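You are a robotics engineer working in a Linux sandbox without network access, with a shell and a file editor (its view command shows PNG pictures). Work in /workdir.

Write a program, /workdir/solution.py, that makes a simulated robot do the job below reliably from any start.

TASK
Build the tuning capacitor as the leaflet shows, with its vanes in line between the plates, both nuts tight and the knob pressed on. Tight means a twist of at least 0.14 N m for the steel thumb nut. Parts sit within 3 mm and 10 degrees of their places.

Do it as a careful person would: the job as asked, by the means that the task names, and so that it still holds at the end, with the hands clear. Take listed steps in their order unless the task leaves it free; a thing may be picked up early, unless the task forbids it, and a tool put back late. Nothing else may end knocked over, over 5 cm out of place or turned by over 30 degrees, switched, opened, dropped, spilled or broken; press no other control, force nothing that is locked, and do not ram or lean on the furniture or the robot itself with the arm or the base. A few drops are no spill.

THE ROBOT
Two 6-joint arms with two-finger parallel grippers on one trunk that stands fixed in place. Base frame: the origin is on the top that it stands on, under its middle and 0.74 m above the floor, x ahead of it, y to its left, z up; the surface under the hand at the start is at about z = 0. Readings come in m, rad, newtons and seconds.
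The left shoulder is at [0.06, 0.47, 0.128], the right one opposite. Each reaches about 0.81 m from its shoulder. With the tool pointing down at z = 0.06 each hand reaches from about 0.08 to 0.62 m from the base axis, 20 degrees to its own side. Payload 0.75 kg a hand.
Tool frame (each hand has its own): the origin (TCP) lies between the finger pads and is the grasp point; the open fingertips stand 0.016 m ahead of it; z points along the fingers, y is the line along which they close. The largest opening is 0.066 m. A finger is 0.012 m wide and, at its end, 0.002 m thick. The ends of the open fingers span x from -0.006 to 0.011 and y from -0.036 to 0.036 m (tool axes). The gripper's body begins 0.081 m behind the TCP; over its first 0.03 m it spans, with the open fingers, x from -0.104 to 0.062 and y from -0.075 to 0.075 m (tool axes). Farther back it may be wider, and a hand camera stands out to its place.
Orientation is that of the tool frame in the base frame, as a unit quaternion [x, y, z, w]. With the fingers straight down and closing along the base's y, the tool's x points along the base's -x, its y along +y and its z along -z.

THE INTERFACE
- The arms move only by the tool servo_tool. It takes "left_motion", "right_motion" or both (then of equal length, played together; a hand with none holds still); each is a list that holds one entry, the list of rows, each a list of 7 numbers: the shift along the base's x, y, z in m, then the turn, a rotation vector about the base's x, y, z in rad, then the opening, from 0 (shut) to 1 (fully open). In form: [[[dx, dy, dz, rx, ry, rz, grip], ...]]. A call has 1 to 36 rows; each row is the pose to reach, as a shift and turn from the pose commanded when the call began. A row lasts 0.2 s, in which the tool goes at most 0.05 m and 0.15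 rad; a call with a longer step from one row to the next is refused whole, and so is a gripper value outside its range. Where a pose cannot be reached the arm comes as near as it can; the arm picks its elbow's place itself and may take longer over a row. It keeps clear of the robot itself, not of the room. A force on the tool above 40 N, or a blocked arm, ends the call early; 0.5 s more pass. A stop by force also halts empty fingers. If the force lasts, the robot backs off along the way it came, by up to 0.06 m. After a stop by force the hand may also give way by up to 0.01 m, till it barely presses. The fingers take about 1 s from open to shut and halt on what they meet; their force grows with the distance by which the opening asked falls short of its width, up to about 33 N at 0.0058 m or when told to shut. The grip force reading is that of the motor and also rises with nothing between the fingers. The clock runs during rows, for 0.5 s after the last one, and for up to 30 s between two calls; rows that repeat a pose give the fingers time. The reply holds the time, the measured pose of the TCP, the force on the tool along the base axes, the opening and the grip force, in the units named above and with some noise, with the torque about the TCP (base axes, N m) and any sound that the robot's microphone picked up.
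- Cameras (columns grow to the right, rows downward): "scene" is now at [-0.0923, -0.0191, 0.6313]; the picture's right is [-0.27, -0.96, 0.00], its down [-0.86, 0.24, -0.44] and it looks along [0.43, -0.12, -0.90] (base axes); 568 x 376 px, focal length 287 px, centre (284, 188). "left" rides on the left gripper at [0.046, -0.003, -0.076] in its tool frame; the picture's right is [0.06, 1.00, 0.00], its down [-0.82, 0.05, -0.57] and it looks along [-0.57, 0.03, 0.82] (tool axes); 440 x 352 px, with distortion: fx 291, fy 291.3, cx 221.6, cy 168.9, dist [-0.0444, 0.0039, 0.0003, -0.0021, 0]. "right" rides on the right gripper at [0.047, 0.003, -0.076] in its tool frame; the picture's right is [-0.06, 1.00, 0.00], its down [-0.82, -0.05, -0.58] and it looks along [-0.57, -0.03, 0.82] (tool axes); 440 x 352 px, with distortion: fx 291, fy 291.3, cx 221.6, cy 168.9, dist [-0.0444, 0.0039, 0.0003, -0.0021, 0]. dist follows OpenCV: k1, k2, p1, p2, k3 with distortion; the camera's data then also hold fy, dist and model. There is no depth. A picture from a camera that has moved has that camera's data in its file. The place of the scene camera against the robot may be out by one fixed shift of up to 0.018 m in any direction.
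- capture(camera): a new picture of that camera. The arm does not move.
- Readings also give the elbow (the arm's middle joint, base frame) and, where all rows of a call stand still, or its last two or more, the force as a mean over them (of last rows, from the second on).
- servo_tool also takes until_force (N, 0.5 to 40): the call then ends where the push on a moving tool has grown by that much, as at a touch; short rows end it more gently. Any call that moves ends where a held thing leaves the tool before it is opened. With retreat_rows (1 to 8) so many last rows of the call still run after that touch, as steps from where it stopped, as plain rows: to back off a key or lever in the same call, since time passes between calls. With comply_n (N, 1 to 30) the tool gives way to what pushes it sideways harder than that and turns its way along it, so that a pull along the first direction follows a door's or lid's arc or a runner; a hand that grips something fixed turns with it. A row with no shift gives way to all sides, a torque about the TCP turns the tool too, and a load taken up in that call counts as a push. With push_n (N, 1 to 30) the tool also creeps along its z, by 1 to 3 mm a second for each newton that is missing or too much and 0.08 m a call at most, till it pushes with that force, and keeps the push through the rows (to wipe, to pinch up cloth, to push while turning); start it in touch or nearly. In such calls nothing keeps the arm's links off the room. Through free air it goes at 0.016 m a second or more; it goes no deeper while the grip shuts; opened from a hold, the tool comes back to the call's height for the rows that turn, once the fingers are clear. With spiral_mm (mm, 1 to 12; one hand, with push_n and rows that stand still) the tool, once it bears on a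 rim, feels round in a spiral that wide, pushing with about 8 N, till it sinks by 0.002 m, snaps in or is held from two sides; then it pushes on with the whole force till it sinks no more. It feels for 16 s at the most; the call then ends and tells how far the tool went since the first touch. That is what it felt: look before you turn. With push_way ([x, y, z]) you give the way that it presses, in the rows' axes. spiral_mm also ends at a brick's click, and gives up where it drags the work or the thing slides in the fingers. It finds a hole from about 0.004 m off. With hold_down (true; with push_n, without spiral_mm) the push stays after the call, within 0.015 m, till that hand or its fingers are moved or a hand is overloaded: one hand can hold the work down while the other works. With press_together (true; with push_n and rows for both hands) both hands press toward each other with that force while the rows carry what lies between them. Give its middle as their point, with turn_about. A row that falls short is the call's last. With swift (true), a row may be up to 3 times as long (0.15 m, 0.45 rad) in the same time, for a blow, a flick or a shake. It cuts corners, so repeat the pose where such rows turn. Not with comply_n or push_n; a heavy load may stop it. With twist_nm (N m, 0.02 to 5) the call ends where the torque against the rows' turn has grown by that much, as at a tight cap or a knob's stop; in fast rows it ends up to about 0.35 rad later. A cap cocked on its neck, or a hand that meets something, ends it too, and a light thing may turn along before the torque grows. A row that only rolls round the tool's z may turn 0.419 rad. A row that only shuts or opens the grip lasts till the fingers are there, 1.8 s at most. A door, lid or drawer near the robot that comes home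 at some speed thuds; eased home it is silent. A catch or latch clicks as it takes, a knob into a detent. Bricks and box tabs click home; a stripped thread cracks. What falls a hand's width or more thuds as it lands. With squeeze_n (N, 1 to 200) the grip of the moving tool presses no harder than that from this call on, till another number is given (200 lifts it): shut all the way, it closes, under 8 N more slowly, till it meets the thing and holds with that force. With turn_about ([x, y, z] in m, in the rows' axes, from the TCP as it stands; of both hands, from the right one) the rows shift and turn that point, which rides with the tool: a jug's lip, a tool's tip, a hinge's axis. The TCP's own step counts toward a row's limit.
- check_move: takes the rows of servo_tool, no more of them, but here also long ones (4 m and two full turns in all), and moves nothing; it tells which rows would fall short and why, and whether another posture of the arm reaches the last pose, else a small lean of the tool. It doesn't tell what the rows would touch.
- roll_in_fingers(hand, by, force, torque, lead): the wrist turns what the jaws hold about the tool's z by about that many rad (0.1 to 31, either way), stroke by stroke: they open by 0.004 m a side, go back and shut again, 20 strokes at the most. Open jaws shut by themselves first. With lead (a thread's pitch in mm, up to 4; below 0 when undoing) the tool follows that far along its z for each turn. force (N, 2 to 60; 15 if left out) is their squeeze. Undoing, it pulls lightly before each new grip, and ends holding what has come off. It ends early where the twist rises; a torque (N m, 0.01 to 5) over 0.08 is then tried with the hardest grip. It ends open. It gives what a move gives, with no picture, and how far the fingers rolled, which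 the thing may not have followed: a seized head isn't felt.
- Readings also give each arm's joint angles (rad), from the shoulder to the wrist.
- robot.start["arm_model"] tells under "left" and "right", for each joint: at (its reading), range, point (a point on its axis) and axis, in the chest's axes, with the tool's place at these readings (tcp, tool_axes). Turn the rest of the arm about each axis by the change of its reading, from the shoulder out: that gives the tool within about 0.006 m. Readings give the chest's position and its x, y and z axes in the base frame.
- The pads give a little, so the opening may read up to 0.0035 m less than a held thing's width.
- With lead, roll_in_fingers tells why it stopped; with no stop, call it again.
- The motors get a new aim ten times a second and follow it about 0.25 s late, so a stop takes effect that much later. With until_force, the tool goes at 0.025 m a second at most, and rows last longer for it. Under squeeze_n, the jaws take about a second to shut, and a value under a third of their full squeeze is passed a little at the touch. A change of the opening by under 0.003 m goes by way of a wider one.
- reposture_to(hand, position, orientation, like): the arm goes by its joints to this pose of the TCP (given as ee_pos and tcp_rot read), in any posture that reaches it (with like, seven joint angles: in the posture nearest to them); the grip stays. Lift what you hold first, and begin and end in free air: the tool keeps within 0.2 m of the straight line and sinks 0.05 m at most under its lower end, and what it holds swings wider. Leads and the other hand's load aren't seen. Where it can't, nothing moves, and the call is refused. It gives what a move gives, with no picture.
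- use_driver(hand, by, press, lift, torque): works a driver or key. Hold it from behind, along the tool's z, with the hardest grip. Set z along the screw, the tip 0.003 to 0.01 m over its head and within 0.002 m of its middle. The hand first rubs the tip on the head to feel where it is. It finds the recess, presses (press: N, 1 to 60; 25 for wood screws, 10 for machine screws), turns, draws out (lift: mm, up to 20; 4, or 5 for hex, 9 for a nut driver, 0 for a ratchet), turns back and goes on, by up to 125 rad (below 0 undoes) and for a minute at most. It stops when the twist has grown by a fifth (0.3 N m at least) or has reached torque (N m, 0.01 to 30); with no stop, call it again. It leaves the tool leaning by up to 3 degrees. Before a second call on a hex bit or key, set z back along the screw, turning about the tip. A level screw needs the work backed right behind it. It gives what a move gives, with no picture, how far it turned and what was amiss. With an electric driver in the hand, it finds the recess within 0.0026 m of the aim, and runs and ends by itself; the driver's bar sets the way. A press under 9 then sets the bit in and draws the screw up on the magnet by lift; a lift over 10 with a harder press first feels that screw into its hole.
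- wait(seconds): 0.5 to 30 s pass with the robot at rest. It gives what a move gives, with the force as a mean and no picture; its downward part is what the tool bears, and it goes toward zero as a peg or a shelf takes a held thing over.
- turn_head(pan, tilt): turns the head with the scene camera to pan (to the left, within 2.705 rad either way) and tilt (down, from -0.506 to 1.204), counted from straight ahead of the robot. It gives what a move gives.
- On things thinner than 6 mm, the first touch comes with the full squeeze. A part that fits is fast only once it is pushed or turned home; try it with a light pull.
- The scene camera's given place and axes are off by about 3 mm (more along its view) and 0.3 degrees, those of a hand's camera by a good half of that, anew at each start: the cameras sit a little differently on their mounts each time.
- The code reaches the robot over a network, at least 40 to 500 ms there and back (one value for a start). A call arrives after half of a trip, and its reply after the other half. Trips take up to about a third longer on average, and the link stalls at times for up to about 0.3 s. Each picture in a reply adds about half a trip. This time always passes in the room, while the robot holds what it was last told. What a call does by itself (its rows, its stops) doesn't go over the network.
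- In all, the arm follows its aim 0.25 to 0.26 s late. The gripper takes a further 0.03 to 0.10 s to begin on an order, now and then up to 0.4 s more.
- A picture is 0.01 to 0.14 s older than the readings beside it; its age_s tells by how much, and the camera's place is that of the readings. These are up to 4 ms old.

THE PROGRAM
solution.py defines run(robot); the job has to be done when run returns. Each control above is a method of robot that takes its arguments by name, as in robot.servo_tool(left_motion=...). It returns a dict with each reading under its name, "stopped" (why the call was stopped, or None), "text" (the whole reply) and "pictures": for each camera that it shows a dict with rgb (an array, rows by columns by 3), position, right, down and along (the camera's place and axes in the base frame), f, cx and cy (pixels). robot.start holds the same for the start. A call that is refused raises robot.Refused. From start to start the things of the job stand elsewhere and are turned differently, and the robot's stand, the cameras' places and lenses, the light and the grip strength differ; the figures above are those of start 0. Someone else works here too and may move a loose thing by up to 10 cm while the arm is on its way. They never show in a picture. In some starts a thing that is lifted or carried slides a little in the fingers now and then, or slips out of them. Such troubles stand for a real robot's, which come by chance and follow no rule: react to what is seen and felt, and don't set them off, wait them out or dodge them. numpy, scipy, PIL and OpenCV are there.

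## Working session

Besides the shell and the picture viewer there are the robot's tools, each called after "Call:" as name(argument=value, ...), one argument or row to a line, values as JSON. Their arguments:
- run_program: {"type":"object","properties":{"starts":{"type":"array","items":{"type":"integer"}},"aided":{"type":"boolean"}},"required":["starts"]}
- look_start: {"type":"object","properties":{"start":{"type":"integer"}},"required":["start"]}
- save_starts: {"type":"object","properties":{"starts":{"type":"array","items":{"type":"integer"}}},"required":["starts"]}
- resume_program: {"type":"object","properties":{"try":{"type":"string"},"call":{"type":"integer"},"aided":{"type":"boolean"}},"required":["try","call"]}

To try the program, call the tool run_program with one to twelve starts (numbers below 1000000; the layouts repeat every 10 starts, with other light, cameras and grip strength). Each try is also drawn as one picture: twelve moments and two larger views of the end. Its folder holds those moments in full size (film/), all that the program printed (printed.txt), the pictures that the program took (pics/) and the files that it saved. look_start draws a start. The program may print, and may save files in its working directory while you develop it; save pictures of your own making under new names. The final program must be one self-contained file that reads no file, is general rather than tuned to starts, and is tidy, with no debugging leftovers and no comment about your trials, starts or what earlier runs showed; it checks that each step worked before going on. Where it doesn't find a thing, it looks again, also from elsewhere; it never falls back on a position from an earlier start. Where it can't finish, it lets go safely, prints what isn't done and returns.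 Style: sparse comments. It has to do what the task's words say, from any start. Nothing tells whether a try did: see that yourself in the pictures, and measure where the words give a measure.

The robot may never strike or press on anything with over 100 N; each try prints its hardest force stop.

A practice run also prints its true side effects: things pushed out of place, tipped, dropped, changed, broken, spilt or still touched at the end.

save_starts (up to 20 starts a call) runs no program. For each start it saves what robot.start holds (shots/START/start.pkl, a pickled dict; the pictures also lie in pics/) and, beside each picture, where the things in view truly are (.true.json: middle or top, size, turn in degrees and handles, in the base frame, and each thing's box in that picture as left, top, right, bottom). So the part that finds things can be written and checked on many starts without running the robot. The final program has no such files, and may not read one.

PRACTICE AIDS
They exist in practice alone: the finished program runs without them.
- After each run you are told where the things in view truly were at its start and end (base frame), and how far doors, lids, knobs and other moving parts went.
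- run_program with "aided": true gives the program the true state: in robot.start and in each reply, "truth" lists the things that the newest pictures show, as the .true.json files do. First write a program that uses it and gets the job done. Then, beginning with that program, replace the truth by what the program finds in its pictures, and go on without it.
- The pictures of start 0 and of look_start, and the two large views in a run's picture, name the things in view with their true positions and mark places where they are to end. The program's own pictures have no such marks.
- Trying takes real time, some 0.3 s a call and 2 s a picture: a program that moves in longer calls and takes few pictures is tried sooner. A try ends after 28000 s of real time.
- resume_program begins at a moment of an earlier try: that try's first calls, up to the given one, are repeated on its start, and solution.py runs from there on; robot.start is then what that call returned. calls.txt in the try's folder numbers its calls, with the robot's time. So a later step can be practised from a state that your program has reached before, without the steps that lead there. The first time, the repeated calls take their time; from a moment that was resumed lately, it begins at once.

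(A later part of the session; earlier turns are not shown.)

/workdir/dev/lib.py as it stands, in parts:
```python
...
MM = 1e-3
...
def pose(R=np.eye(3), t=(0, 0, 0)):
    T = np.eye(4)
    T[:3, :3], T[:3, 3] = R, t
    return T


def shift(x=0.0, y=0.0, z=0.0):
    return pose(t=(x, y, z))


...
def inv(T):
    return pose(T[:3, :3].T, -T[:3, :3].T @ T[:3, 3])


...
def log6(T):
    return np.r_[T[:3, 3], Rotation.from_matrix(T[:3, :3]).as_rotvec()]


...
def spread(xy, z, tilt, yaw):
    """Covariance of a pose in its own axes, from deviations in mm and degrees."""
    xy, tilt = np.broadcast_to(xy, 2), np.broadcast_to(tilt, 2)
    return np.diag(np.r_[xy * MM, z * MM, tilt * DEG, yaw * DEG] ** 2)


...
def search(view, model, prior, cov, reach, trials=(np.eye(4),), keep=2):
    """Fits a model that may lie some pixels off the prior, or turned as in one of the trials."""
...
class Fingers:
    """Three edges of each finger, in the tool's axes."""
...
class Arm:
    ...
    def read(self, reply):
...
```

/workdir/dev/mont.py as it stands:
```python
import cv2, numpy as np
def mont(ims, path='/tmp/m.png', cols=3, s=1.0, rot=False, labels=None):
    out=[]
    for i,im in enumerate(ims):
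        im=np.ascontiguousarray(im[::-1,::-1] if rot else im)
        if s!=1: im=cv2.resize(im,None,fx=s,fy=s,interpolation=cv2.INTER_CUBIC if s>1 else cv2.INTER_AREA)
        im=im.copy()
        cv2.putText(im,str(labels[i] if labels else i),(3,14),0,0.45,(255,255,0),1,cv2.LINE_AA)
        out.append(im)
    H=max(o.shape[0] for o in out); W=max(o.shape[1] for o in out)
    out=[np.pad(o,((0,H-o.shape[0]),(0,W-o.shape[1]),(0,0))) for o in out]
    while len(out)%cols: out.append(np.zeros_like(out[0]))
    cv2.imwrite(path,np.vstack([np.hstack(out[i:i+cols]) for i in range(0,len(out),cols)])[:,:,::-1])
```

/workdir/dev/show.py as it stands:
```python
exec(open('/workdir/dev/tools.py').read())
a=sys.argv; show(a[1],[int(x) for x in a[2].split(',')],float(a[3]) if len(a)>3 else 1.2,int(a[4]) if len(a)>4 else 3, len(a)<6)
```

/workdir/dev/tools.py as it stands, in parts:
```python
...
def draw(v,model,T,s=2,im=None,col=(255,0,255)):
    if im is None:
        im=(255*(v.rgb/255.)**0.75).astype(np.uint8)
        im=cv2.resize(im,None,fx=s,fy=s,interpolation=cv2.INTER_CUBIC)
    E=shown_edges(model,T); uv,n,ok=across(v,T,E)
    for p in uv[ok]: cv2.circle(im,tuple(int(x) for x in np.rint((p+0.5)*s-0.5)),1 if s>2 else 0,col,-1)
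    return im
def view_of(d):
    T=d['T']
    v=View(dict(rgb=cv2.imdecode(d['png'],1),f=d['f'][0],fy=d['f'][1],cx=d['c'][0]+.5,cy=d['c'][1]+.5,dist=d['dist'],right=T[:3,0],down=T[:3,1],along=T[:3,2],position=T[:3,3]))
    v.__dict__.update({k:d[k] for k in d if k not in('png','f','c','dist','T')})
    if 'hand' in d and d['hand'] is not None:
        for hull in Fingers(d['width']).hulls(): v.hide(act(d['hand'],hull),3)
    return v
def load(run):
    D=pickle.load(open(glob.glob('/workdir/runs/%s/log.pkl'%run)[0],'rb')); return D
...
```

View /tmp/m.png

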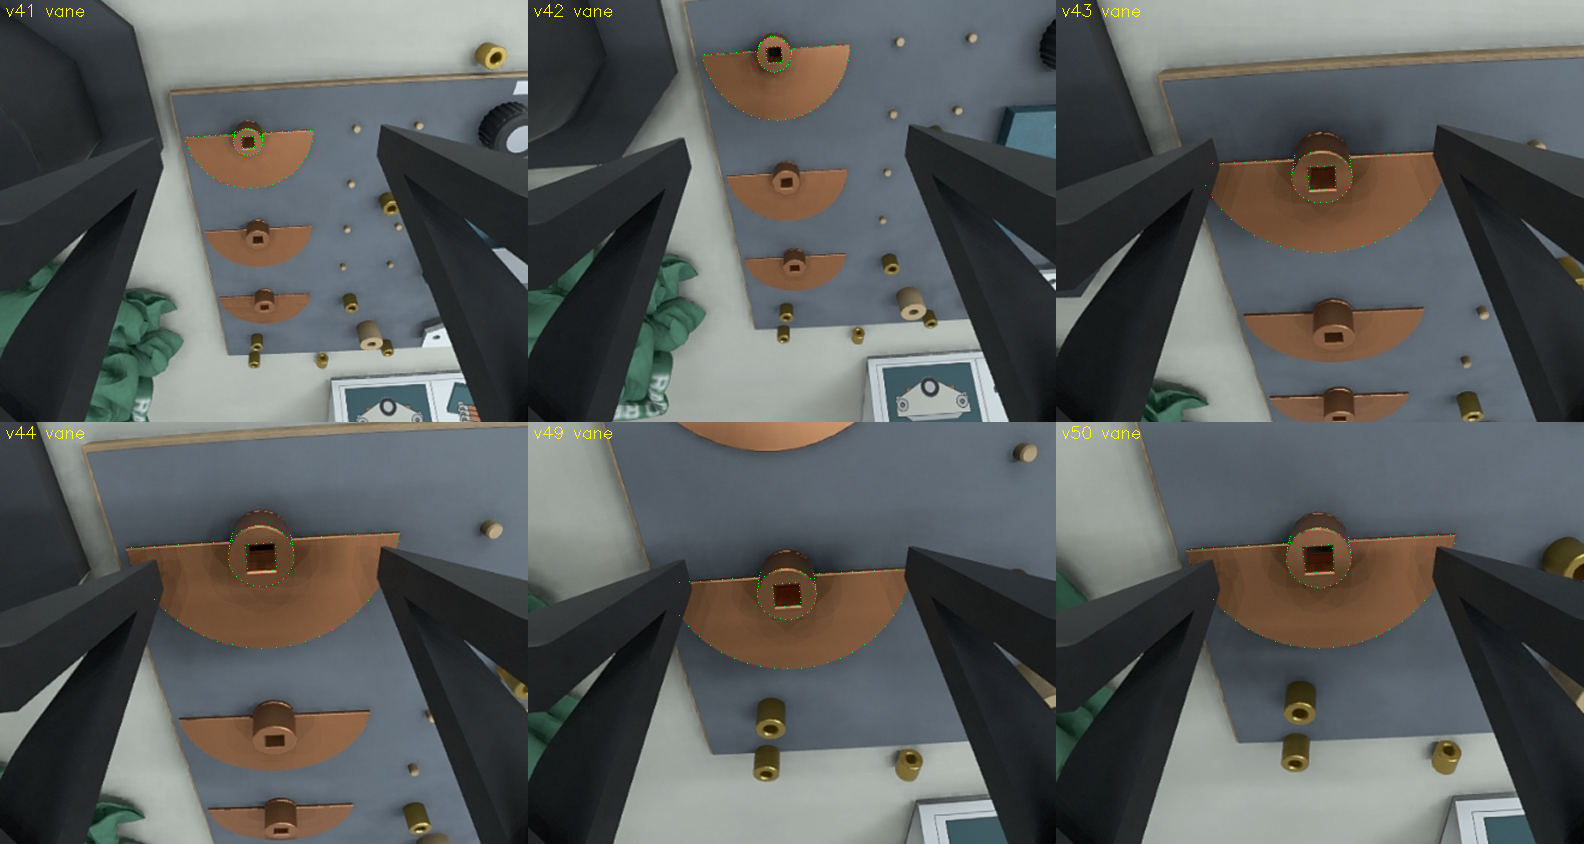

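```bash
cd /workdir && cat dev/tools.py | head -60; cat > /tmp/a.py <<'E'
exec(open('dev/tools.py').read())
import glob
for n in range(20,32):
    L=pickle.load(open(f'runs/013_start{n}/log.pkl','rb'))
    st=L['states'][min(L['states'])]
    print(n,[ (v['side']) for v in L['views'][:4]], end=' ')
    for a in st['arms']:
        print(a['side'], (log6(a['nominal']@a['hand'])*1e3).round(1), end=' ')
    print()
E
python3 /tmp/a.py; python3 dev/show.py 013_start26 0,1,2,18 1.5 2
```

```text
import sys,pickle,glob,os; sys.path.insert(0,'/workdir/dev')
exec(''.join(open(f).read() for f in sorted(glob.glob('/workdir/src/*.py'))))
from mont import mont
np.set_printoptions(precision=2,suppress=True,linewidth=190)
def draw(v,model,T,s=2,im=None,col=(255,0,255)):
    if im is None:
        im=(255*(v.rgb/255.)**0.75).astype(np.uint8)
        im=cv2.resize(im,None,fx=s,fy=s,interpolation=cv2.INTER_CUBIC)
    E=shown_edges(model,T); uv,n,ok=across(v,T,E)
    for p in uv[ok]: cv2.circle(im,tuple(int(x) for x in np.rint((p+0.5)*s-0.5)),1 if s>2 else 0,col,-1)
    return im
def view_of(d):
    T=d['T']
    v=View(dict(rgb=cv2.imdecode(d['png'],1),f=d['f'][0],fy=d['f'][1],cx=d['c'][0]+.5,cy=d['c'][1]+.5,dist=d['dist'],right=T[:3,0],down=T[:3,1],along=T[:3,2],position=T[:3,3]))
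    v.__dict__.update({k:d[k] for k in d if k not in('png','f','c','dist','T')})
    if 'hand' in d and d['hand'] is not None:
        for hull in Fingers(d['width']).hulls(): v.hide(act(d['hand'],hull),3)
    return v
def load(run):
    D=pickle.load(open(glob.glob('/workdir/runs/%s/log.pkl'%run)[0],'rb')); return D
def rect(v,T,a,b,s=5,grid=10):
    xs,ys=np.meshgrid(np.arange(-a,a,1/s),np.arange(b,-b,-1/s))
    uv=v.project(act(T,np.stack([xs,ys,0*xs],-1)*MM))
    im=(255*(v.sample(uv).clip(0,255)/255.)**.7).astype(np.uint8)
    for k in range(-int(a//grid),int(a//grid)+1):
        for j in range(-int(b//grid),int(b//grid)+1):
            cv2.circle(im,(int((k*grid+a)*s),int((b-j*grid)*s)),2 if k==0 or j==0 else 1,(0,255,0),-1)
    return im
def bundle(make,p0,views,Tws,sig=None,its=(5,3,2,1.5,1.5,1.5),loc=None,show=True):
    """views: list of lists (one per world pose)."""
    names=list(p0); p=np.array([p0[k] for k in names],float); p00=p.copy()
    sig=np.array([(sig or {}).get(k,1.0) for k in names])
    loc=np.sqrt(np.diag(spread(.25,.25,.15,.15) if loc is None else loc))
    flat=[(g,v) for g,vs in enumerate(views) for v in vs]
    Tws=list(Tws); dl=np.zeros((len(flat),6)); n=len(p); G=len(Tws); N=n+6*G+6*len(flat)
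    for reach in its:
        M=make(**dict(zip(names,p))); Ms=[make(**dict(zip(names,p+1e-3*e))) for e in np.eye(n)]
        H=np.zeros((N,N)); b=np.zeros(N); res=[]
        for k,(g,v) in enumerate(flat):
            T=inv(v.T)@Tws[g]@exp6(dl[k]); eye=inv(T)[:3,3]
            A=M.edges(eye); on=A[:,6]>0; uv,nr,ok=across(v,T,A); on&=ok
            if on.sum()<5: continue
            f,w=find_edges(v,uv[on],nr[on],reach); r=((f-uv[on])*nr[on]).sum(1)
            J=np.zeros((on.sum(),N))
            for i,m in enumerate(Ms):
                B=m.edges(eye)
                if len(B)==len(A): J[:,i]=((v.px(act(T,B[on,:3]))-uv[on])*nr[on]).sum(1)/1e-3
            for i,d in enumerate(np.eye(6)*1e-5):
                J[:,n+6*g+i]=J[:,n+6*G+6*k+i]=((v.px(act(T@exp6(d),A[on,:3]))-uv[on])*nr[on]).sum(1)/1e-5
            u=w/(1+(r/max(.35,reach/4))**2)/.4
            H+=(J.T*u)@J; b+=J.T@(u*r); res.append((w*(abs(r)<.8)).mean())
        W=np.r_[sig**-2,np.tile(np.r_[[.02]*3,.003,.003,.1]**-2,G),np.tile(loc**-2,len(flat))]
        b-=W*np.r_[p-p00,np.zeros(6*G),dl.ravel()]; H+=np.diag(W)
        x=np.linalg.solve(H,b); p+=x[:n]; dl+=x[n+6*G:].reshape(-1,6)
        Tws=[T@exp6(x[n+6*g:n+6*g+6]) for g,T in enumerate(Tws)]
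    sd=np.sqrt(np.diag(np.linalg.inv(H)))[:n]
    if show:
        print(' '.join('%s=%.2f(%.2f)'%t for t in zip(names,p,sd))); print('scores',np.array(res)); print('poses',[log6(T)*1e3 for T in Tws]); print('local rms',dl.std(0)*1e3)
    M=make(**dict(zip(names,p)))
    return M,[(v,inv(v.T)@Tws[g]@exp6(dl[k])) for k,(g,v) in enumerate(flat)]
20 ['left', 'right', 'scene', 'left'] left [ 0.5  1.2  2.7 -3.  -0.1  2.2] right [ 0.7 -0.4  2.   0.1 -0.2 -0.1] 
21 ['left', 'right', 'scene', 'left'] left [ 1.7 -1.2 -0.5  0.   0.2  2. ] right [ 0.6  1.7  1.9 -1.  -0.   0.3] 
22 ['left', 'right', 'scene', 'left'] left [-0.6 -1.1  1.9  2.2 -1.6  0.5] right [-0.1 -0.6  1.5 -0.5  0.4 -0.9] 
23 ['left', 'right', 'scene', 'left'] left [-1.  -0.1  0.1 -1.2 -0.1  1.4] right [-1.7  0.9  2.2 -1.8 -0.2 -0.4] 
24 ['left', 'right', 'scene', 'left'] left [ 2.  -3.7 -0.3  1.7  1.3  3.8] right [ 2.7 -0.8  0.4  1.1  1.  -4.8] 
25 ['left', 'right', 'scene', 'left'] left [-0.5 -0.4 -1.1  1.5  0.7  2.4] right [ 0.8  1.4  0.7 -1.2  0.2  0.2] 
26 ['left', 'right', 'scene', 'left'] left [-2.1  1.   4.8 -0.7  1.   3.7] right [ 0.7 -1.8 -6.4  1.1 -0.2  0.7] 
27 ['left', 'right', 'scene', 'left'] left [-2.1  1.7  2.5 -1.3  0.2  2.1] right [-2.   0.7  2.3 -2.7  0.4  0.5] 
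28 ['left', 'right', 'scene', 'left'] left [ 1.3 -0.1  0.7  2.9  0.6  1. ] right [ 1.1 -0.8 -1.  -0.1  0.7 -0.3] 
29 ['left', 'right', 'scene', 'left'] left [-1.9  0.5  3.   0.8  0.7  0.8] right [-2.   0.4  2.   0.4  1.8 -1.7] 
30 ['left', 'right', 'scene', 'left'] left [ 1.7  0.8 -1.6  0.8 -0.2  0.4] right [ 2.1 -1.1 -1.9 -1.8 -2.3 -0.2] 
31 ['left', 'right', 'scene', 'left'] left [-0.1  0.7 -0.2 -1.7  1.   2.7] right [ 1.9  0.7 -0.9 -1.3  1.6 -1.9] 
```

View /tmp/m.png

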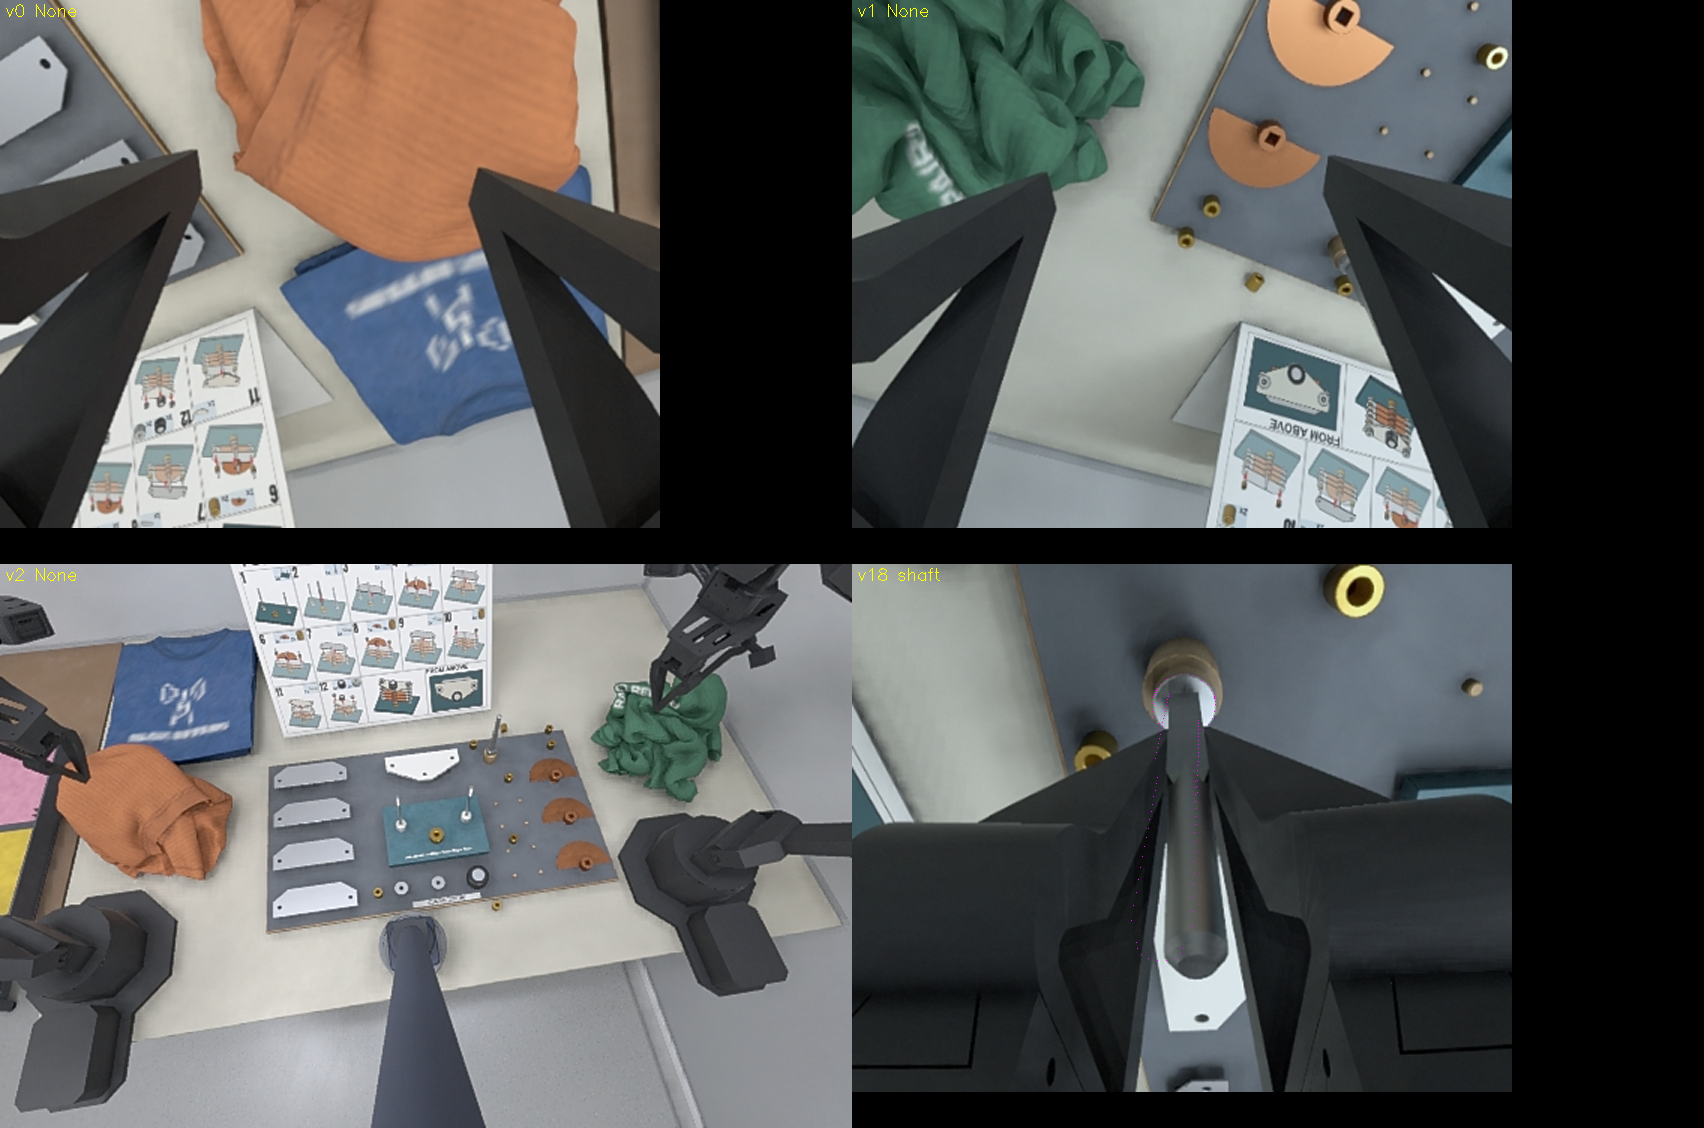

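```bash
cd /workdir && cat > /tmp/a.py <<'E'
exec(open('dev/tools.py').read())
ims=[]
for n in range(20,32):
    L=pickle.load(open(f'runs/013_start{n}/log.pkl','rb'))
    st=L['states'][min(L['states'])]
    for a in st['arms']:
        print(n,a['side'], (log6(a['nominal']@a['hand'])*1e3).round(1))
        rows=[]
        for d in L['views'][:13]:
            if d['side']!=a['side']: continue
            v=view_of(d); v.free[:]=1; v.maps=None
            f=search(v, Fingers(v.width), inv(a['nominal']), spread(2, 2.5, 0.15, 0.15), 16)
            f2=search(v, Fingers(v.width), inv(a['nominal']), spread(2, 2.5, 0.15, 0.15), 16,[shift(z=z*MM) for z in (0,-3,3,-6,6)],5)
            rows.append('%s %.2f | %s %.2f'%((log6(a['nominal']@f.T)*1e3)[:3].round(1),f.score,(log6(a['nominal']@f2.T)*1e3)[:3].round(1),f2.score))
            if n==26 and a['side']=='right' and len(ims)<2: ims.append(draw(v,Fingers(v.width),a['hand'] if not ims else f2.T,3))
        if n in (24,26,20): print('\n'.join('     '+r for r in rows))
cv2.imwrite('/tmp/m.png',np.vstack([i[250:] for i in ims])[:,:,::-1])
E
python3 /tmp/a.py
```

```text
20 left [ 0.5  1.2  2.7 -3.  -0.1  2.2]
     [0.5 1.2 2.7] 0.93 | [0.5 1.2 2.7] 0.93
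     [0.5 1.2 2.8] 0.95 | [0.5 1.2 2.8] 0.95
     [0.5 1.2 2.8] 0.96 | [0.5 1.2 2.8] 0.96
     [0.5 1.2 2.9] 0.89 | [0.5 1.2 2.9] 0.89
     [0.5 1.2 2.7] 0.92 | [0.5 1.2 2.7] 0.92
     [0.5 1.2 2.7] 0.97 | [0.5 1.2 2.7] 0.97
20 right [ 0.7 -0.4  2.   0.1 -0.2 -0.1]
     [ 0.7 -0.4  2. ] 0.98 | [ 0.7 -0.4  2. ] 0.98
     [ 0.7 -0.4  2. ] 0.97 | [ 0.7 -0.4  2. ] 0.97
     [ 0.7 -0.4  2. ] 0.94 | [ 0.7 -0.4  2. ] 0.94
     [ 0.7 -0.4  2. ] 0.94 | [ 0.7 -0.4  2. ] 0.94
     [ 0.7 -0.4  1.9] 0.93 | [ 0.7 -0.4  1.9] 0.93
     [ 0.7 -0.4  2. ] 0.97 | [ 0.7 -0.4  2. ] 0.97
21 left [ 1.7 -1.2 -0.5  0.   0.2  2. ]
21 right [ 0.6  1.7  1.9 -1.  -0.   0.3]
22 left [-0.6 -1.1  1.9  2.2 -1.6  0.5]
22 right [-0.1 -0.6  1.5 -0.5  0.4 -0.9]
23 left [-1.  -0.1  0.1 -1.2 -0.1  1.4]
23 right [-1.7  0.9  2.2 -1.8 -0.2 -0.4]
24 left [ 2.  -3.7 -0.3  1.7  1.3  3.8]
     [ 2.  -3.7 -0.3] 0.96 | [ 2.  -3.7 -0.3] 0.96
     [ 2.  -3.6 -0.3] 0.89 | [ 2.  -3.6 -0.3] 0.90
     [ 2.  -3.7 -0.2] 0.94 | [ 2.  -3.7 -0.2] 0.94
     [ 2.  -3.7 -0.2] 0.88 | [ 2.  -3.7 -0.2] 0.88
     [ 2.  -3.7 -0.3] 0.94 | [ 2.  -3.7 -0.3] 0.95
     [ 2.  -3.7 -0.3] 0.94 | [ 2.  -3.7 -0.3] 0.94
24 right [ 2.7 -0.8  0.4  1.1  1.  -4.8]
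     [ 2.7 -0.8  0.5] 0.68 | [ 3.9  0.5 -3.5] 0.96
     [ 3.4  0.1 -2.1] 0.65 | [ 3.8  0.5 -3.5] 0.95
     [ 2.8 -0.6 -0.1] 0.67 | [ 3.8  0.5 -3.5] 0.96
     [ 2.9  1.4 -0.5] 0.65 | [ 3.8  0.5 -3.5] 0.93
     [ 2.8 -0.7 -0. ] 0.65 | [ 3.8  0.5 -3.5] 0.95
     [ 3.3 -0.1 -1.7] 0.65 | [ 3.8  0.5 -3.5] 0.94
25 left [-0.5 -0.4 -1.1  1.5  0.7  2.4]
25 right [ 0.8  1.4  0.7 -1.2  0.2  0.2]
26 left [-2.1  1.   4.8 -0.7  1.   3.7]
     [-2.1  1.   4.8] 0.96 | [-2.1  1.   4.8] 0.96
     [-2.1  1.1  4.8] 0.96 | [-2.1  1.1  4.8] 0.96
     [-2.1  1.1  4.8] 0.97 | [-2.1  1.1  4.8] 0.97
     [-2.1  1.   4.9] 0.92 | [-2.1  1.   4.9] 0.92
     [-2.1  1.1  4.7] 0.94 | [-2.1  1.1  4.7] 0.94
     [-2.1  1.1  4.8] 0.93 | [-2.1  1.1  4.8] 0.93
26 right [ 0.7 -1.8 -6.4  1.1 -0.2  0.7]
     [-4.2  0.8 -3. ] 0.60 | [-3.3  0.7  3. ] 0.97
     [-4.3  0.8 -3.3] 0.58 | [-3.3  0.7  3. ] 0.96
     [-3.3  0.7  3. ] 0.96 | [-3.3  0.7  3. ] 0.96
     [-3.3  0.7  3. ] 0.95 | [-3.3  0.7  3. ] 0.95
     [-3.3  0.7  2.9] 0.96 | [-3.3  0.7  2.9] 0.96
     [-3.3  0.7  3. ] 0.97 | [-3.3  0.7  3. ] 0.97
27 left [-2.1  1.7  2.5 -1.3  0.2  2.1]
27 right [-2.   0.7  2.3 -2.7  0.4  0.5]
28 left [ 1.3 -0.1  0.7  2.9  0.6  1. ]
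28 right [ 1.1 -0.8 -1.  -0.1  0.7 -0.3]
29 left [-1.9  0.5  3.   0.8  0.7  0.8]
29 right [-2.   0.4  2.   0.4  1.8 -1.7]
30 left [ 1.7  0.8 -1.6  0.8 -0.2  0.4]
30 right [ 2.1 -1.1 -1.9 -1.8 -2.3 -0.2]
31 left [-0.1  0.7 -0.2 -1.7  1.   2.7]
31 right [ 1.9  0.7 -0.9 -1.3  1.6 -1.9]
```

View /tmp/m.png

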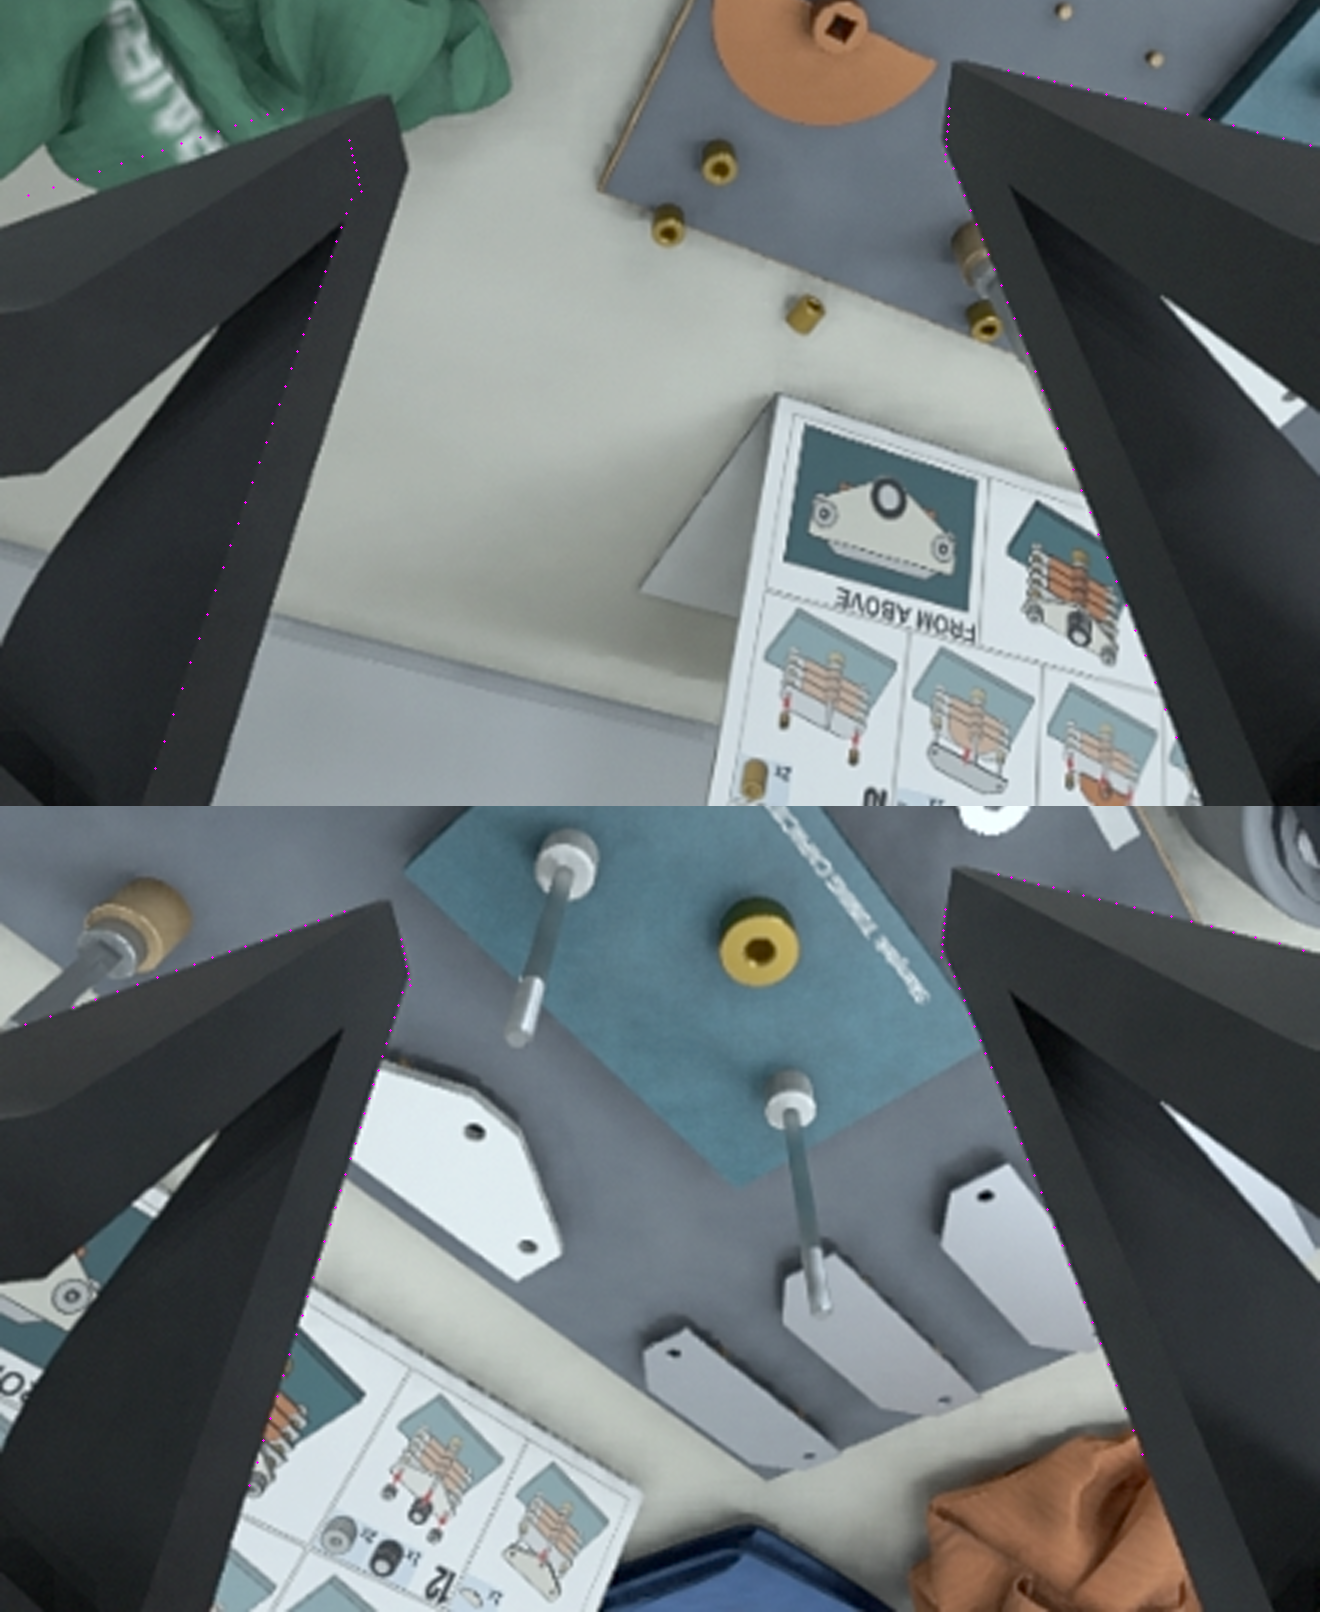

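```bash
cd /workdir && cat > /tmp/a.py <<'E'
exec(open('dev/tools.py').read())
import time
rng=np.random.default_rng(0)
TR=[shift(x*MM,0,z*MM) for x in (0,-4,4) for z in (0,-3,3,-6,6,-9,9)]
bad=0;N=0;t0=time.time(); sc=[]
for n in range(20,32):
    L=pickle.load(open(f'runs/013_start{n}/log.pkl','rb'))
    st=L['states'][min(L['states'])]
    for k,a in enumerate(st['arms']):
        v=view_of(L['views'][k]); v.free[:]=1; v.maps=None
        f0=search(v, Fingers(v.width), inv(a['nominal']), spread(2.5, 3, 0.15, 0.15), 22,TR,6)
        sc.append(f0.score)
        for _ in range(8):
            prior=pose(inv(a['nominal'])[:3,:3],f0.T[:3,3]+rng.normal(0,3.2,3)*MM)
            f=search(v, Fingers(v.width), prior, spread(2.5, 3, 0.15, 0.15), 22,TR,6)
            e=np.abs(f.T[:3,3]-f0.T[:3,3]).max()*1e3; N+=1
            if e>.4: bad+=1; print(n,k,e,f.score,(prior-f0.T)[:3,3]*1e3)
print(bad,N,(time.time()-t0)/N,np.array(sc))
E
python3 /tmp/a.py;  sed -n '/STEP 15 /,$p' runs/013_start24/printed.txt | cut -c1-330 | head -60; tail -32 runs/013_start24/printed.txt | cut -c1-200
```

```text
24 1 12.797360326690377 0.47163883 [ 9.81 -0.25 -6.45]
26 0 5.859247435289331 0.35098338 [-12.07   0.83  -0.08]
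2 192 0.11829934517542522 [0.93 0.98 0.94 0.97 0.96 0.97 0.96 0.96 0.97 0.96 0.94 0.96 0.97 0.98 0.96 0.97 0.95 0.96 0.96 0.97 0.94 0.96 0.96 0.96]
[711 945s] STEP 15 sleeve
[711 945s] CHECKPOINT 711
[712 945s] check right hand would fall short: row 26, 27, 28, 29, 30 (row 26: the arm would meet the robot's body; short by 0.0
[713 945s] check right hand would fall short: row 27, 28, 29, 30 (row 27: the arm would meet the robot's body; short by 0.034 m
[714 945s] check right hand would fall short: row 27, 28, 29, 30 (row 27: the arm would meet the robot's body; short by 0.013 m
[715 945s] check right hand would fall short: row 27, 28, 29, 30 (row 27: the arm would meet the robot's body; short by 0.014 m
[716 945s] check right hand would fall short: row 27, 28, 29, 30 (row 27: the arm would meet the robot's body; short by 0.014 m
[717 945s] check right hand would fall short: row 25, 26, 27, 28, 29 (row 25: the arm would meet the robot's body; short by 0.0
[718 945s] check right hand would fall short: row 23, 24, 25, 26 (row 23: the arm would meet the robot's body; short by 0.006 m
[719 945s] check right hand would fall short: row 23, 24, 25 (row 23: the arm would meet the robot's body; short by 0.012 m and
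[720 945s] check right hand would fall short: row 25 (row 25: the arm would meet the robot's body; short by 0.008 m and 0.0 rad
[721 945s] check right hand would fall short: row 22, 23, 24, 25 (row 22: the arm would meet the robot's body; short by 0.016 m
[722 945s] check right hand would fall short: row 27, 28, 29, 30 (row 27: the arm would meet the robot's body; short by 0.014 m
[723 945s] check right hand would fall short: row 21, 22, 23, 24, 25 (row 21: the arm would meet the robot's body; short by 0.0
[724 945s] check right hand would fall short: row 28, 29, 30 (row 28: the arm would meet the robot's body; short by 0.03 m and 
[725 945s] check right hand would fall short: row 21, 22, 23, 24, 25 (row 21: the arm would meet the robot's body; short by 0.0
[726 945s] check right hand would fall short: row 21, 22, 23, 24, 25 (row 21: the arm would meet the robot's body; short by 0.0
[727 945s] check right hand would fall short: row 22, 23, 24, 25, 26 (row 22: the arm would meet the robot's body; short by 0.0
[728 945s] check right hand would fall short: row 26, 27, 28, 29, 30 (row 26: the arm would meet the robot's body; short by 0.0
[729 945s] check right hand would fall short: row 27, 28, 29, 30 (row 27: the arm would meet the robot's body; short by 0.034 m
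[730 945s] check right hand would fall short: row 27, 28, 29, 30 (row 27: the arm would meet the robot's body; short by 0.013 m
[731 945s] check right hand would fall short: row 27, 28, 29, 30 (row 27: the arm would meet the robot's body; short by 0.014 m
[732 945s] check right hand would fall short: row 27, 28, 29, 30 (row 27: the arm would meet the robot's body; short by 0.014 m
[733 945s] check right hand would fall short: row 25, 26, 27, 28, 29 (row 25: the arm would meet the robot's body; short by 0.0
[734 945s] check right hand would fall short: row 23, 24, 25, 26 (row 23: the arm would meet the robot's body; short by 0.006 m
[735 945s] check right hand would fall short: row 23, 24, 25 (row 23: the arm would meet the robot's body; short by 0.012 m and
[736 945s] check right hand would fall short: row 25 (row 25: the arm would meet the robot's body; short by 0.008 m and 0.0 rad
[737 945s] check right hand would fall short: row 22, 23, 24, 25 (row 22: the arm would meet the robot's body; short by 0.016 m
[738 945s] check right hand would fall short: row 27, 28, 29, 30 (row 27: the arm would meet the robot's body; short by 0.014 m
[739 945s] check right hand would fall short: row 21, 22, 23, 24, 25 (row 21: the arm would meet the robot's body; short by 0.0
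[740 945s] check right hand would fall short: row 28, 29, 30 (row 28: the arm would meet the robot's body; short by 0.03 m and 
[741 945s] check right hand would fall short: row 21, 22, 23, 24, 25 (row 21: the arm would meet the robot's body; short by 0.0
[742 945s] check right hand would fall short: row 21, 22, 23, 24, 25 (row 21: the arm would meet the robot's body; short by 0.0
[743 945s] check right hand would fall short: row 22, 23, 24, 25, 26 (row 22: the arm would meet the robot's body; short by 0.0
[745 961s] scene v207 
[745 961s] survey v207 end plate(377,-255,-12,1.00) end plate(325,-63,19,1.00) knob(89,-117,8,0.96) sleeve(179,-437,0,0.90) nut(87,-39,8,1.00) nut(103,17,8,1.00)
[746 961s] check right hand would fall short: row 14, 15, 16, 17, 18 (row 14: the arm would meet the robot's body; short by 0.0
[747 961s] check right hand would fall short: row 17, 18, 19, 20, 21 (row 17: the arm would meet the robot's body; short by 0.0
[748 961s] check right hand would fall short: row 19, 20, 21, 22, 23 (row 19: the arm would meet the robot's body; short by 0.0
[749 961s] check right hand would fall short: row 22, 23, 24, 25, 26 (row 22: the arm would meet the robot's body; short by 0.0
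[750 961s] check right hand would fall short: row 24, 25, 26, 27, 28 (row 24: the arm would meet the robot's body; short by 0.0
[751 961s] check right hand would fall short: row 12, 13, 14, 15, 16 (row 12: the arm would meet the robot's body; short by 0.0
[752 961s] check right hand would fall short: row 12, 13, 14, 15 (row 12: the arm would meet the robot's body; short by 0.016 m
[753 961s] check right hand would fall short: row 14, 15, 16 (row 14: the arm would meet the robot's body; short by 0.018 m and
[754 961s] check right hand would fall short: row 14, 15 (row 14: the arm would meet the robot's body; short by 0.007 m and 0.0
[755 961s] check right hand would fall short: row 15, 16, 17, 18 (row 15: the arm would meet the robot's body; short by 0.021 m
[756 961s] check right hand would fall short: row 26, 27, 28, 29, 30 (row 26: the arm would meet the robot's body; short by 0.0
[757 961s] check right hand would fall short: row 17, 18, 19, 20, 21 (row 17: the arm would meet the robot's body; short by 0.0
[758 961s] check right hand would fall short: row 26, 27, 28, 29, 30 (row 26: the arm would meet the robot's body; short by 0.0
[759 961s] check right hand would fall short: row 19, 20, 21, 22, 23 (row 19: the arm would meet the robot's body; short by 0.0
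[760 961s] check right hand would fall short: row 22, 23, 24, 25, 26 (row 22: the arm would meet the robot's body; short by 0.0
[761 961s] check right hand would fall short: row 26, 27, 28, 29, 30 (row 26: the arm would meet the robot's body; short by 0.0
[762 961s] check right hand would fall short: row 14, 15, 16, 17, 18 (row 14: the arm would meet the robot's body; short by 0.0
[763 961s] check right hand would fall short: row 17, 18, 19, 20, 21 (row 17: the arm would meet the robot's body; short by 0.0
[764 961s] check right hand would fall short: row 19, 20, 21, 22, 23 (row 19: the arm would meet the robot's body; short by 0.0
[765 961s] check right hand would fall short: row 22, 23, 24, 25, 26 (row 22: the arm would meet the robot's body; short by 0.0
[766 961s] check right hand would fall short: row 24, 25, 26, 27, 28 (row 24: the arm would meet the robot's body; short by 0.0
[767 961s] check right hand would fall short: row 12, 13, 14, 15, 16 (row 12: the arm would meet the robot's body; short by 0.0
[768 961s] check right hand would fall short: row 12, 13, 14, 15 (row 12: the arm would meet the robot's body; short by 0.016 m
[769 961s] check right hand would fall short: row 14, 15, 16 (row 14: the arm would meet the robot's body; short by 0.018 m and
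  File "solution.py", line 1030, in glances
    self.travel(arm, goal, grip=FULL_OPEN, rest=2 * (arm.width < 0.06))
    ~~~~~~~~~~~^^^^^^^^^^^^^^^^^^^^^^^^^^^^^^^^^^^^^^^^^^^^^^^^^^^^^^^^
  File "solution.py", line 1012, in travel
    self.go(arm, *self.way(arm, goal), **options)
    ~~~~~~~^^^^^^^^^^^^^^^^^^^^^^^^^^^^^^^^^^^^^^
  File "solution.py", line 994, in go
    arrived = arm.move(*goals, **options)
  File "solution.py", line 680, in move
    return self.follow(self.route(goals, speed), **options)
           ~~~~~~~~~~~^^^^^^^^^^^^^^^^^^^^^^^^^^^^^^^^^^^^^
  File "solution.py", line 1894, in <lambda>
    setattr(cls, name, lambda self, *a, **k: g(f, self, *a, **k))
                                             ~^^^^^^^^^^^^^^^^^^
  File "solution.py", line 1919, in _
    r = f(self, path, *a, **kw)
  File "solution.py", line 634, in follow
    if not self.play(self.rows(chunk), chunk[-1], **options):
           ~~~~~~~~~^^^^^^^^^^^^^^^^^^^^^^^^^^^^^^^^^^^^^^^^
  File "solution.py", line 598, in play
    self.read(self.robot.servo_tool(**{self.side + '_motion': [rows]}, **options))
              ~~~~~~~~~~~~~~~~~~~~~^^^^^^^^^^^^^^^^^^^^^^^^^^^^^^^^^^^^^^^^^^^^^^
  File "solution.py", line 1876, in g
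    r = f(**kw)
           ~~~~~~~~~~~~^^
Refused: row 16 steps farther than a row can; nothing moved
real 2547.2569291591644 cpu 317.83363592
--------------------------------------------------------------------------------------------------------------------------------------------------------------------------------------------------------
```

```bash
cd /workdir && grep -E 'survey|NOTE|STEP|approach' runs/013_start24/printed.txt | cut -c1-420 | head -48; cat dev/events.py; cat > /tmp/a.py <<'E'
exec(open('dev/tools.py').read())
L=load('013_start24')
sc=[d for d in L['views'] if d['side']=='scene']
print([d['id'] for d in sc])
ims=[cv2.resize(view_of(d).rgb,None,fx=2.2,fy=2.2,interpolation=cv2.INTER_CUBIC) for d in (sc[1],sc[-1])]
cv2.imwrite('/tmp/m.png',np.vstack(ims)[:,:,::-1])
E
python3 /tmp/a.py
```

```text
[29 70s] survey v13 plate(87,145,19,1.00) plate(167,145,19,1.00) plate(247,145,19,1.00) plate(327,144,19,1.00) end plate(324,-62,19,1.00) vane(83,-300,8,1.00) vane(171,-300,8,1.00) vane(258,-300,9,1.00) knob(89,-117,8,0.98) shaft(323,-194,9,0.90) sleeve(387,-305,0,0.90) sleeve(349,-339,9,0.90) sleeve(334,-254,9,0.90) sleeve(179,-437,0,0.90) sleeve(44,-217,0,0.90) sleeve(33,-245,0,0.90) sleeve(21,-302,0,0.90) sleeve(-
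[29 70s] STEP 0 shaft
[36 93s]   approach v15 right [ 323.   -194.26    9.  ] ('shaft', np.float32(0.89), array([ 323.09, -191.35,    8.82]), -3)
[68 139s] STEP 1 plate
[76 152s]   approach v25 left [ 87.78 145.99  19.68] ('plate', np.float32(1.0), array([ 88.35, 145.65,  19.06]), 0)
[116 197s] STEP 2 vane
[124 211s]   approach v40 right [  83.91 -300.5     9.  ] ('vane', 1, array([  83.84, -300.59,    9.6 ]), -1)
[163 258s] STEP 3 sleeve
[171 272s]   approach v54 right [ 334.14 -254.07    9.  ] ('sleeve', np.float32(0.79), array([ 333.84, -254.6 ,    8.05]), 0)
[205 316s] STEP 4 sleeve
[212 327s]   approach v67 right [ 349.76 -339.78    9.  ] ('sleeve', np.float32(0.85), array([ 350.29, -340.96,    8.04]), 0)
[245 369s] STEP 5 plate
[253 382s]   approach v80 left [167.77 145.55  19.44] ('plate', np.float32(1.0), array([168.91, 145.  ,  18.87]), 0)
[290 425s] STEP 6 vane
[298 437s]   approach v94 right [ 171.66 -300.58    8.99] ('vane', 1, array([ 172.91, -301.3 ,    8.58]), -1)
[334 479s] STEP 7 sleeve
[341 491s]   approach v107 right [ -24.83 -124.19    0.  ] ('sleeve', np.float32(0.9), array([ -25.97, -121.81,   -0.92]), 0)
[373 531s] STEP 8 sleeve
[396 550s]   approach v119 right [ 387.57 -305.98    0.  ] ('sleeve', np.float32(0.81), array([ 389.16, -307.41,   -0.87]), 0)
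[430 597s] STEP 9 plate
[438 610s]   approach v131 left [247.41 145.27  19.71] ('plate', np.float32(1.0), array([249.45, 144.32,  18.49]), 0)
[471 647s] STEP 10 vane
[479 660s]   approach v144 right [ 258.87 -300.52    9.04] ('vane', 1, array([ 260.24, -301.85,    8.59]), 0)
[511 696s] STEP 11 sleeve
[518 705s]   approach v157 right [  44.65 -217.31    0.  ] ('lying sleeve', np.float32(0.88), array([  42.44, -217.06,   -0.5 ]), 0)
[543 742s]   approach v162 right [ 261.33 -208.15    9.  ] ('sleeve', np.float32(0.88), array([ 258.76, -209.14,    7.89]), 0)
[573 779s] STEP 12 sleeve
[596 794s]   approach v174 right [  21.84 -302.57    0.  ] ('sleeve', np.float32(0.96), array([  21.93, -302.07,   -0.6 ]), 0)
[629 837s] STEP 13 plate
[637 850s]   approach v186 left [327.15 144.97  19.32] ('plate', np.float32(1.0), array([329.65, 143.82,  18.32]), 0)
[670 889s] STEP 14 sleeve
[678 902s]   approach v197 right [  33.85 -245.48    0.  ] ('sleeve', np.float32(0.88), array([  33.92, -244.83,   -0.86]), 0)
[711 945s] STEP 15 sleeve
[745 961s] survey v207 end plate(377,-255,-12,1.00) end plate(325,-63,19,1.00) knob(89,-117,8,0.96) sleeve(179,-437,0,0.90) nut(87,-39,8,1.00) nut(103,17,8,1.00)
[777 961s] NOTE seek sleeve [185.76 -63.24]
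[812 987s] NOTE seek sleeve [ 136.72 -129.03]
[847 1000s] NOTE seek sleeve [136.72   2.97]
[884 1026s] NOTE seek sleeve [ 256.72 -129.03]
[919 1037s] NOTE seek sleeve [256.72   2.97]
[956 1063s] NOTE seek sleeve [  16.72 -129.03]
[991 1073s] NOTE seek sleeve [16.72  2.97]
[1028 1100s] NOTE seek sleeve [ 376.72 -129.03]
[1063 1111s] NOTE seek sleeve [376.72   2.97]
[1100 1136s] NOTE seek sleeve [ 136.72 -261.03]
[1135 1147s] NOTE seek sleeve [136.72 134.97]
[1172 1173s] NOTE seek sleeve [ 256.72 -261.03]
[1207 1183s] NOTE seek sleeve [256.72 134.97]
[1244 1206s] NOTE seek sleeve [  16.72 -261.03]
"""python3 dev/events.py 011 [starts] -> unusual events of a run"""
import sys, re, glob, numpy as np
run = sys.argv[1]
for f in sorted(glob.glob('/workdir/runs/%s_start*/printed.txt' % run), key=lambda f: int(re.findall(r'start(\d+)', f)[0])):
    s = re.findall(r'start(\d+)', f)[0]
    if len(sys.argv) > 2 and s not in sys.argv[2:]: continue
    print('==', s); step = ''; n = 0
    for l in open(f):
        l = l.rstrip(); out = None
        nums = lambda t: np.array([float(x) for x in re.findall(r'-?\d+\.?\d*(?:e-?\d+)?', t)])
        if 'STEP' in l: step = l.split('STEP')[1].strip(); n = 0
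        elif ' held v' in l:
            by = nums(re.findall(r'by \[(.*?)\]', l)[0]); sc = float(l.split(' held ')[1].split()[1])
            if np.abs(by[:3]).max() > 2.5 or np.abs(by[3:]).max() > 80 or sc < 0.42: out = l.split(' at ')[0] + ' by ' + str(by.round())
        elif 'approach' in l:
            if l.endswith('None'): out = l
            else:
                a = nums(re.findall(r'\[(.*?)\]', l)[1]); b = nums(re.findall(r'array\(\[(.*?)\]', l)[0])
                if np.linalg.norm(a[:2] - b[:2]) > 12 or 'lying' in l: out = re.sub(r'np.float\d+|array', '', l)
        elif 'refine' in l and float(l.split('refine ')[1].split()[1]) < 0.5: out = l[:60]
        elif ' jaws ' in l and float(l.split('jaws ')[1].split()[0]) < 5: out = l
        elif '!!' in l and 'torque grew' not in l or 'RELAY' in l or 'NOTE' in l: out = l
        elif not l.startswith(('[', ' ', '--', 'real')) and l: out = l
        if out:
            n += 1
            if n <= 6: print('  %-9s' % step, re.sub(r' +', ' ', out)[:135])
[2, 13, 207]
```

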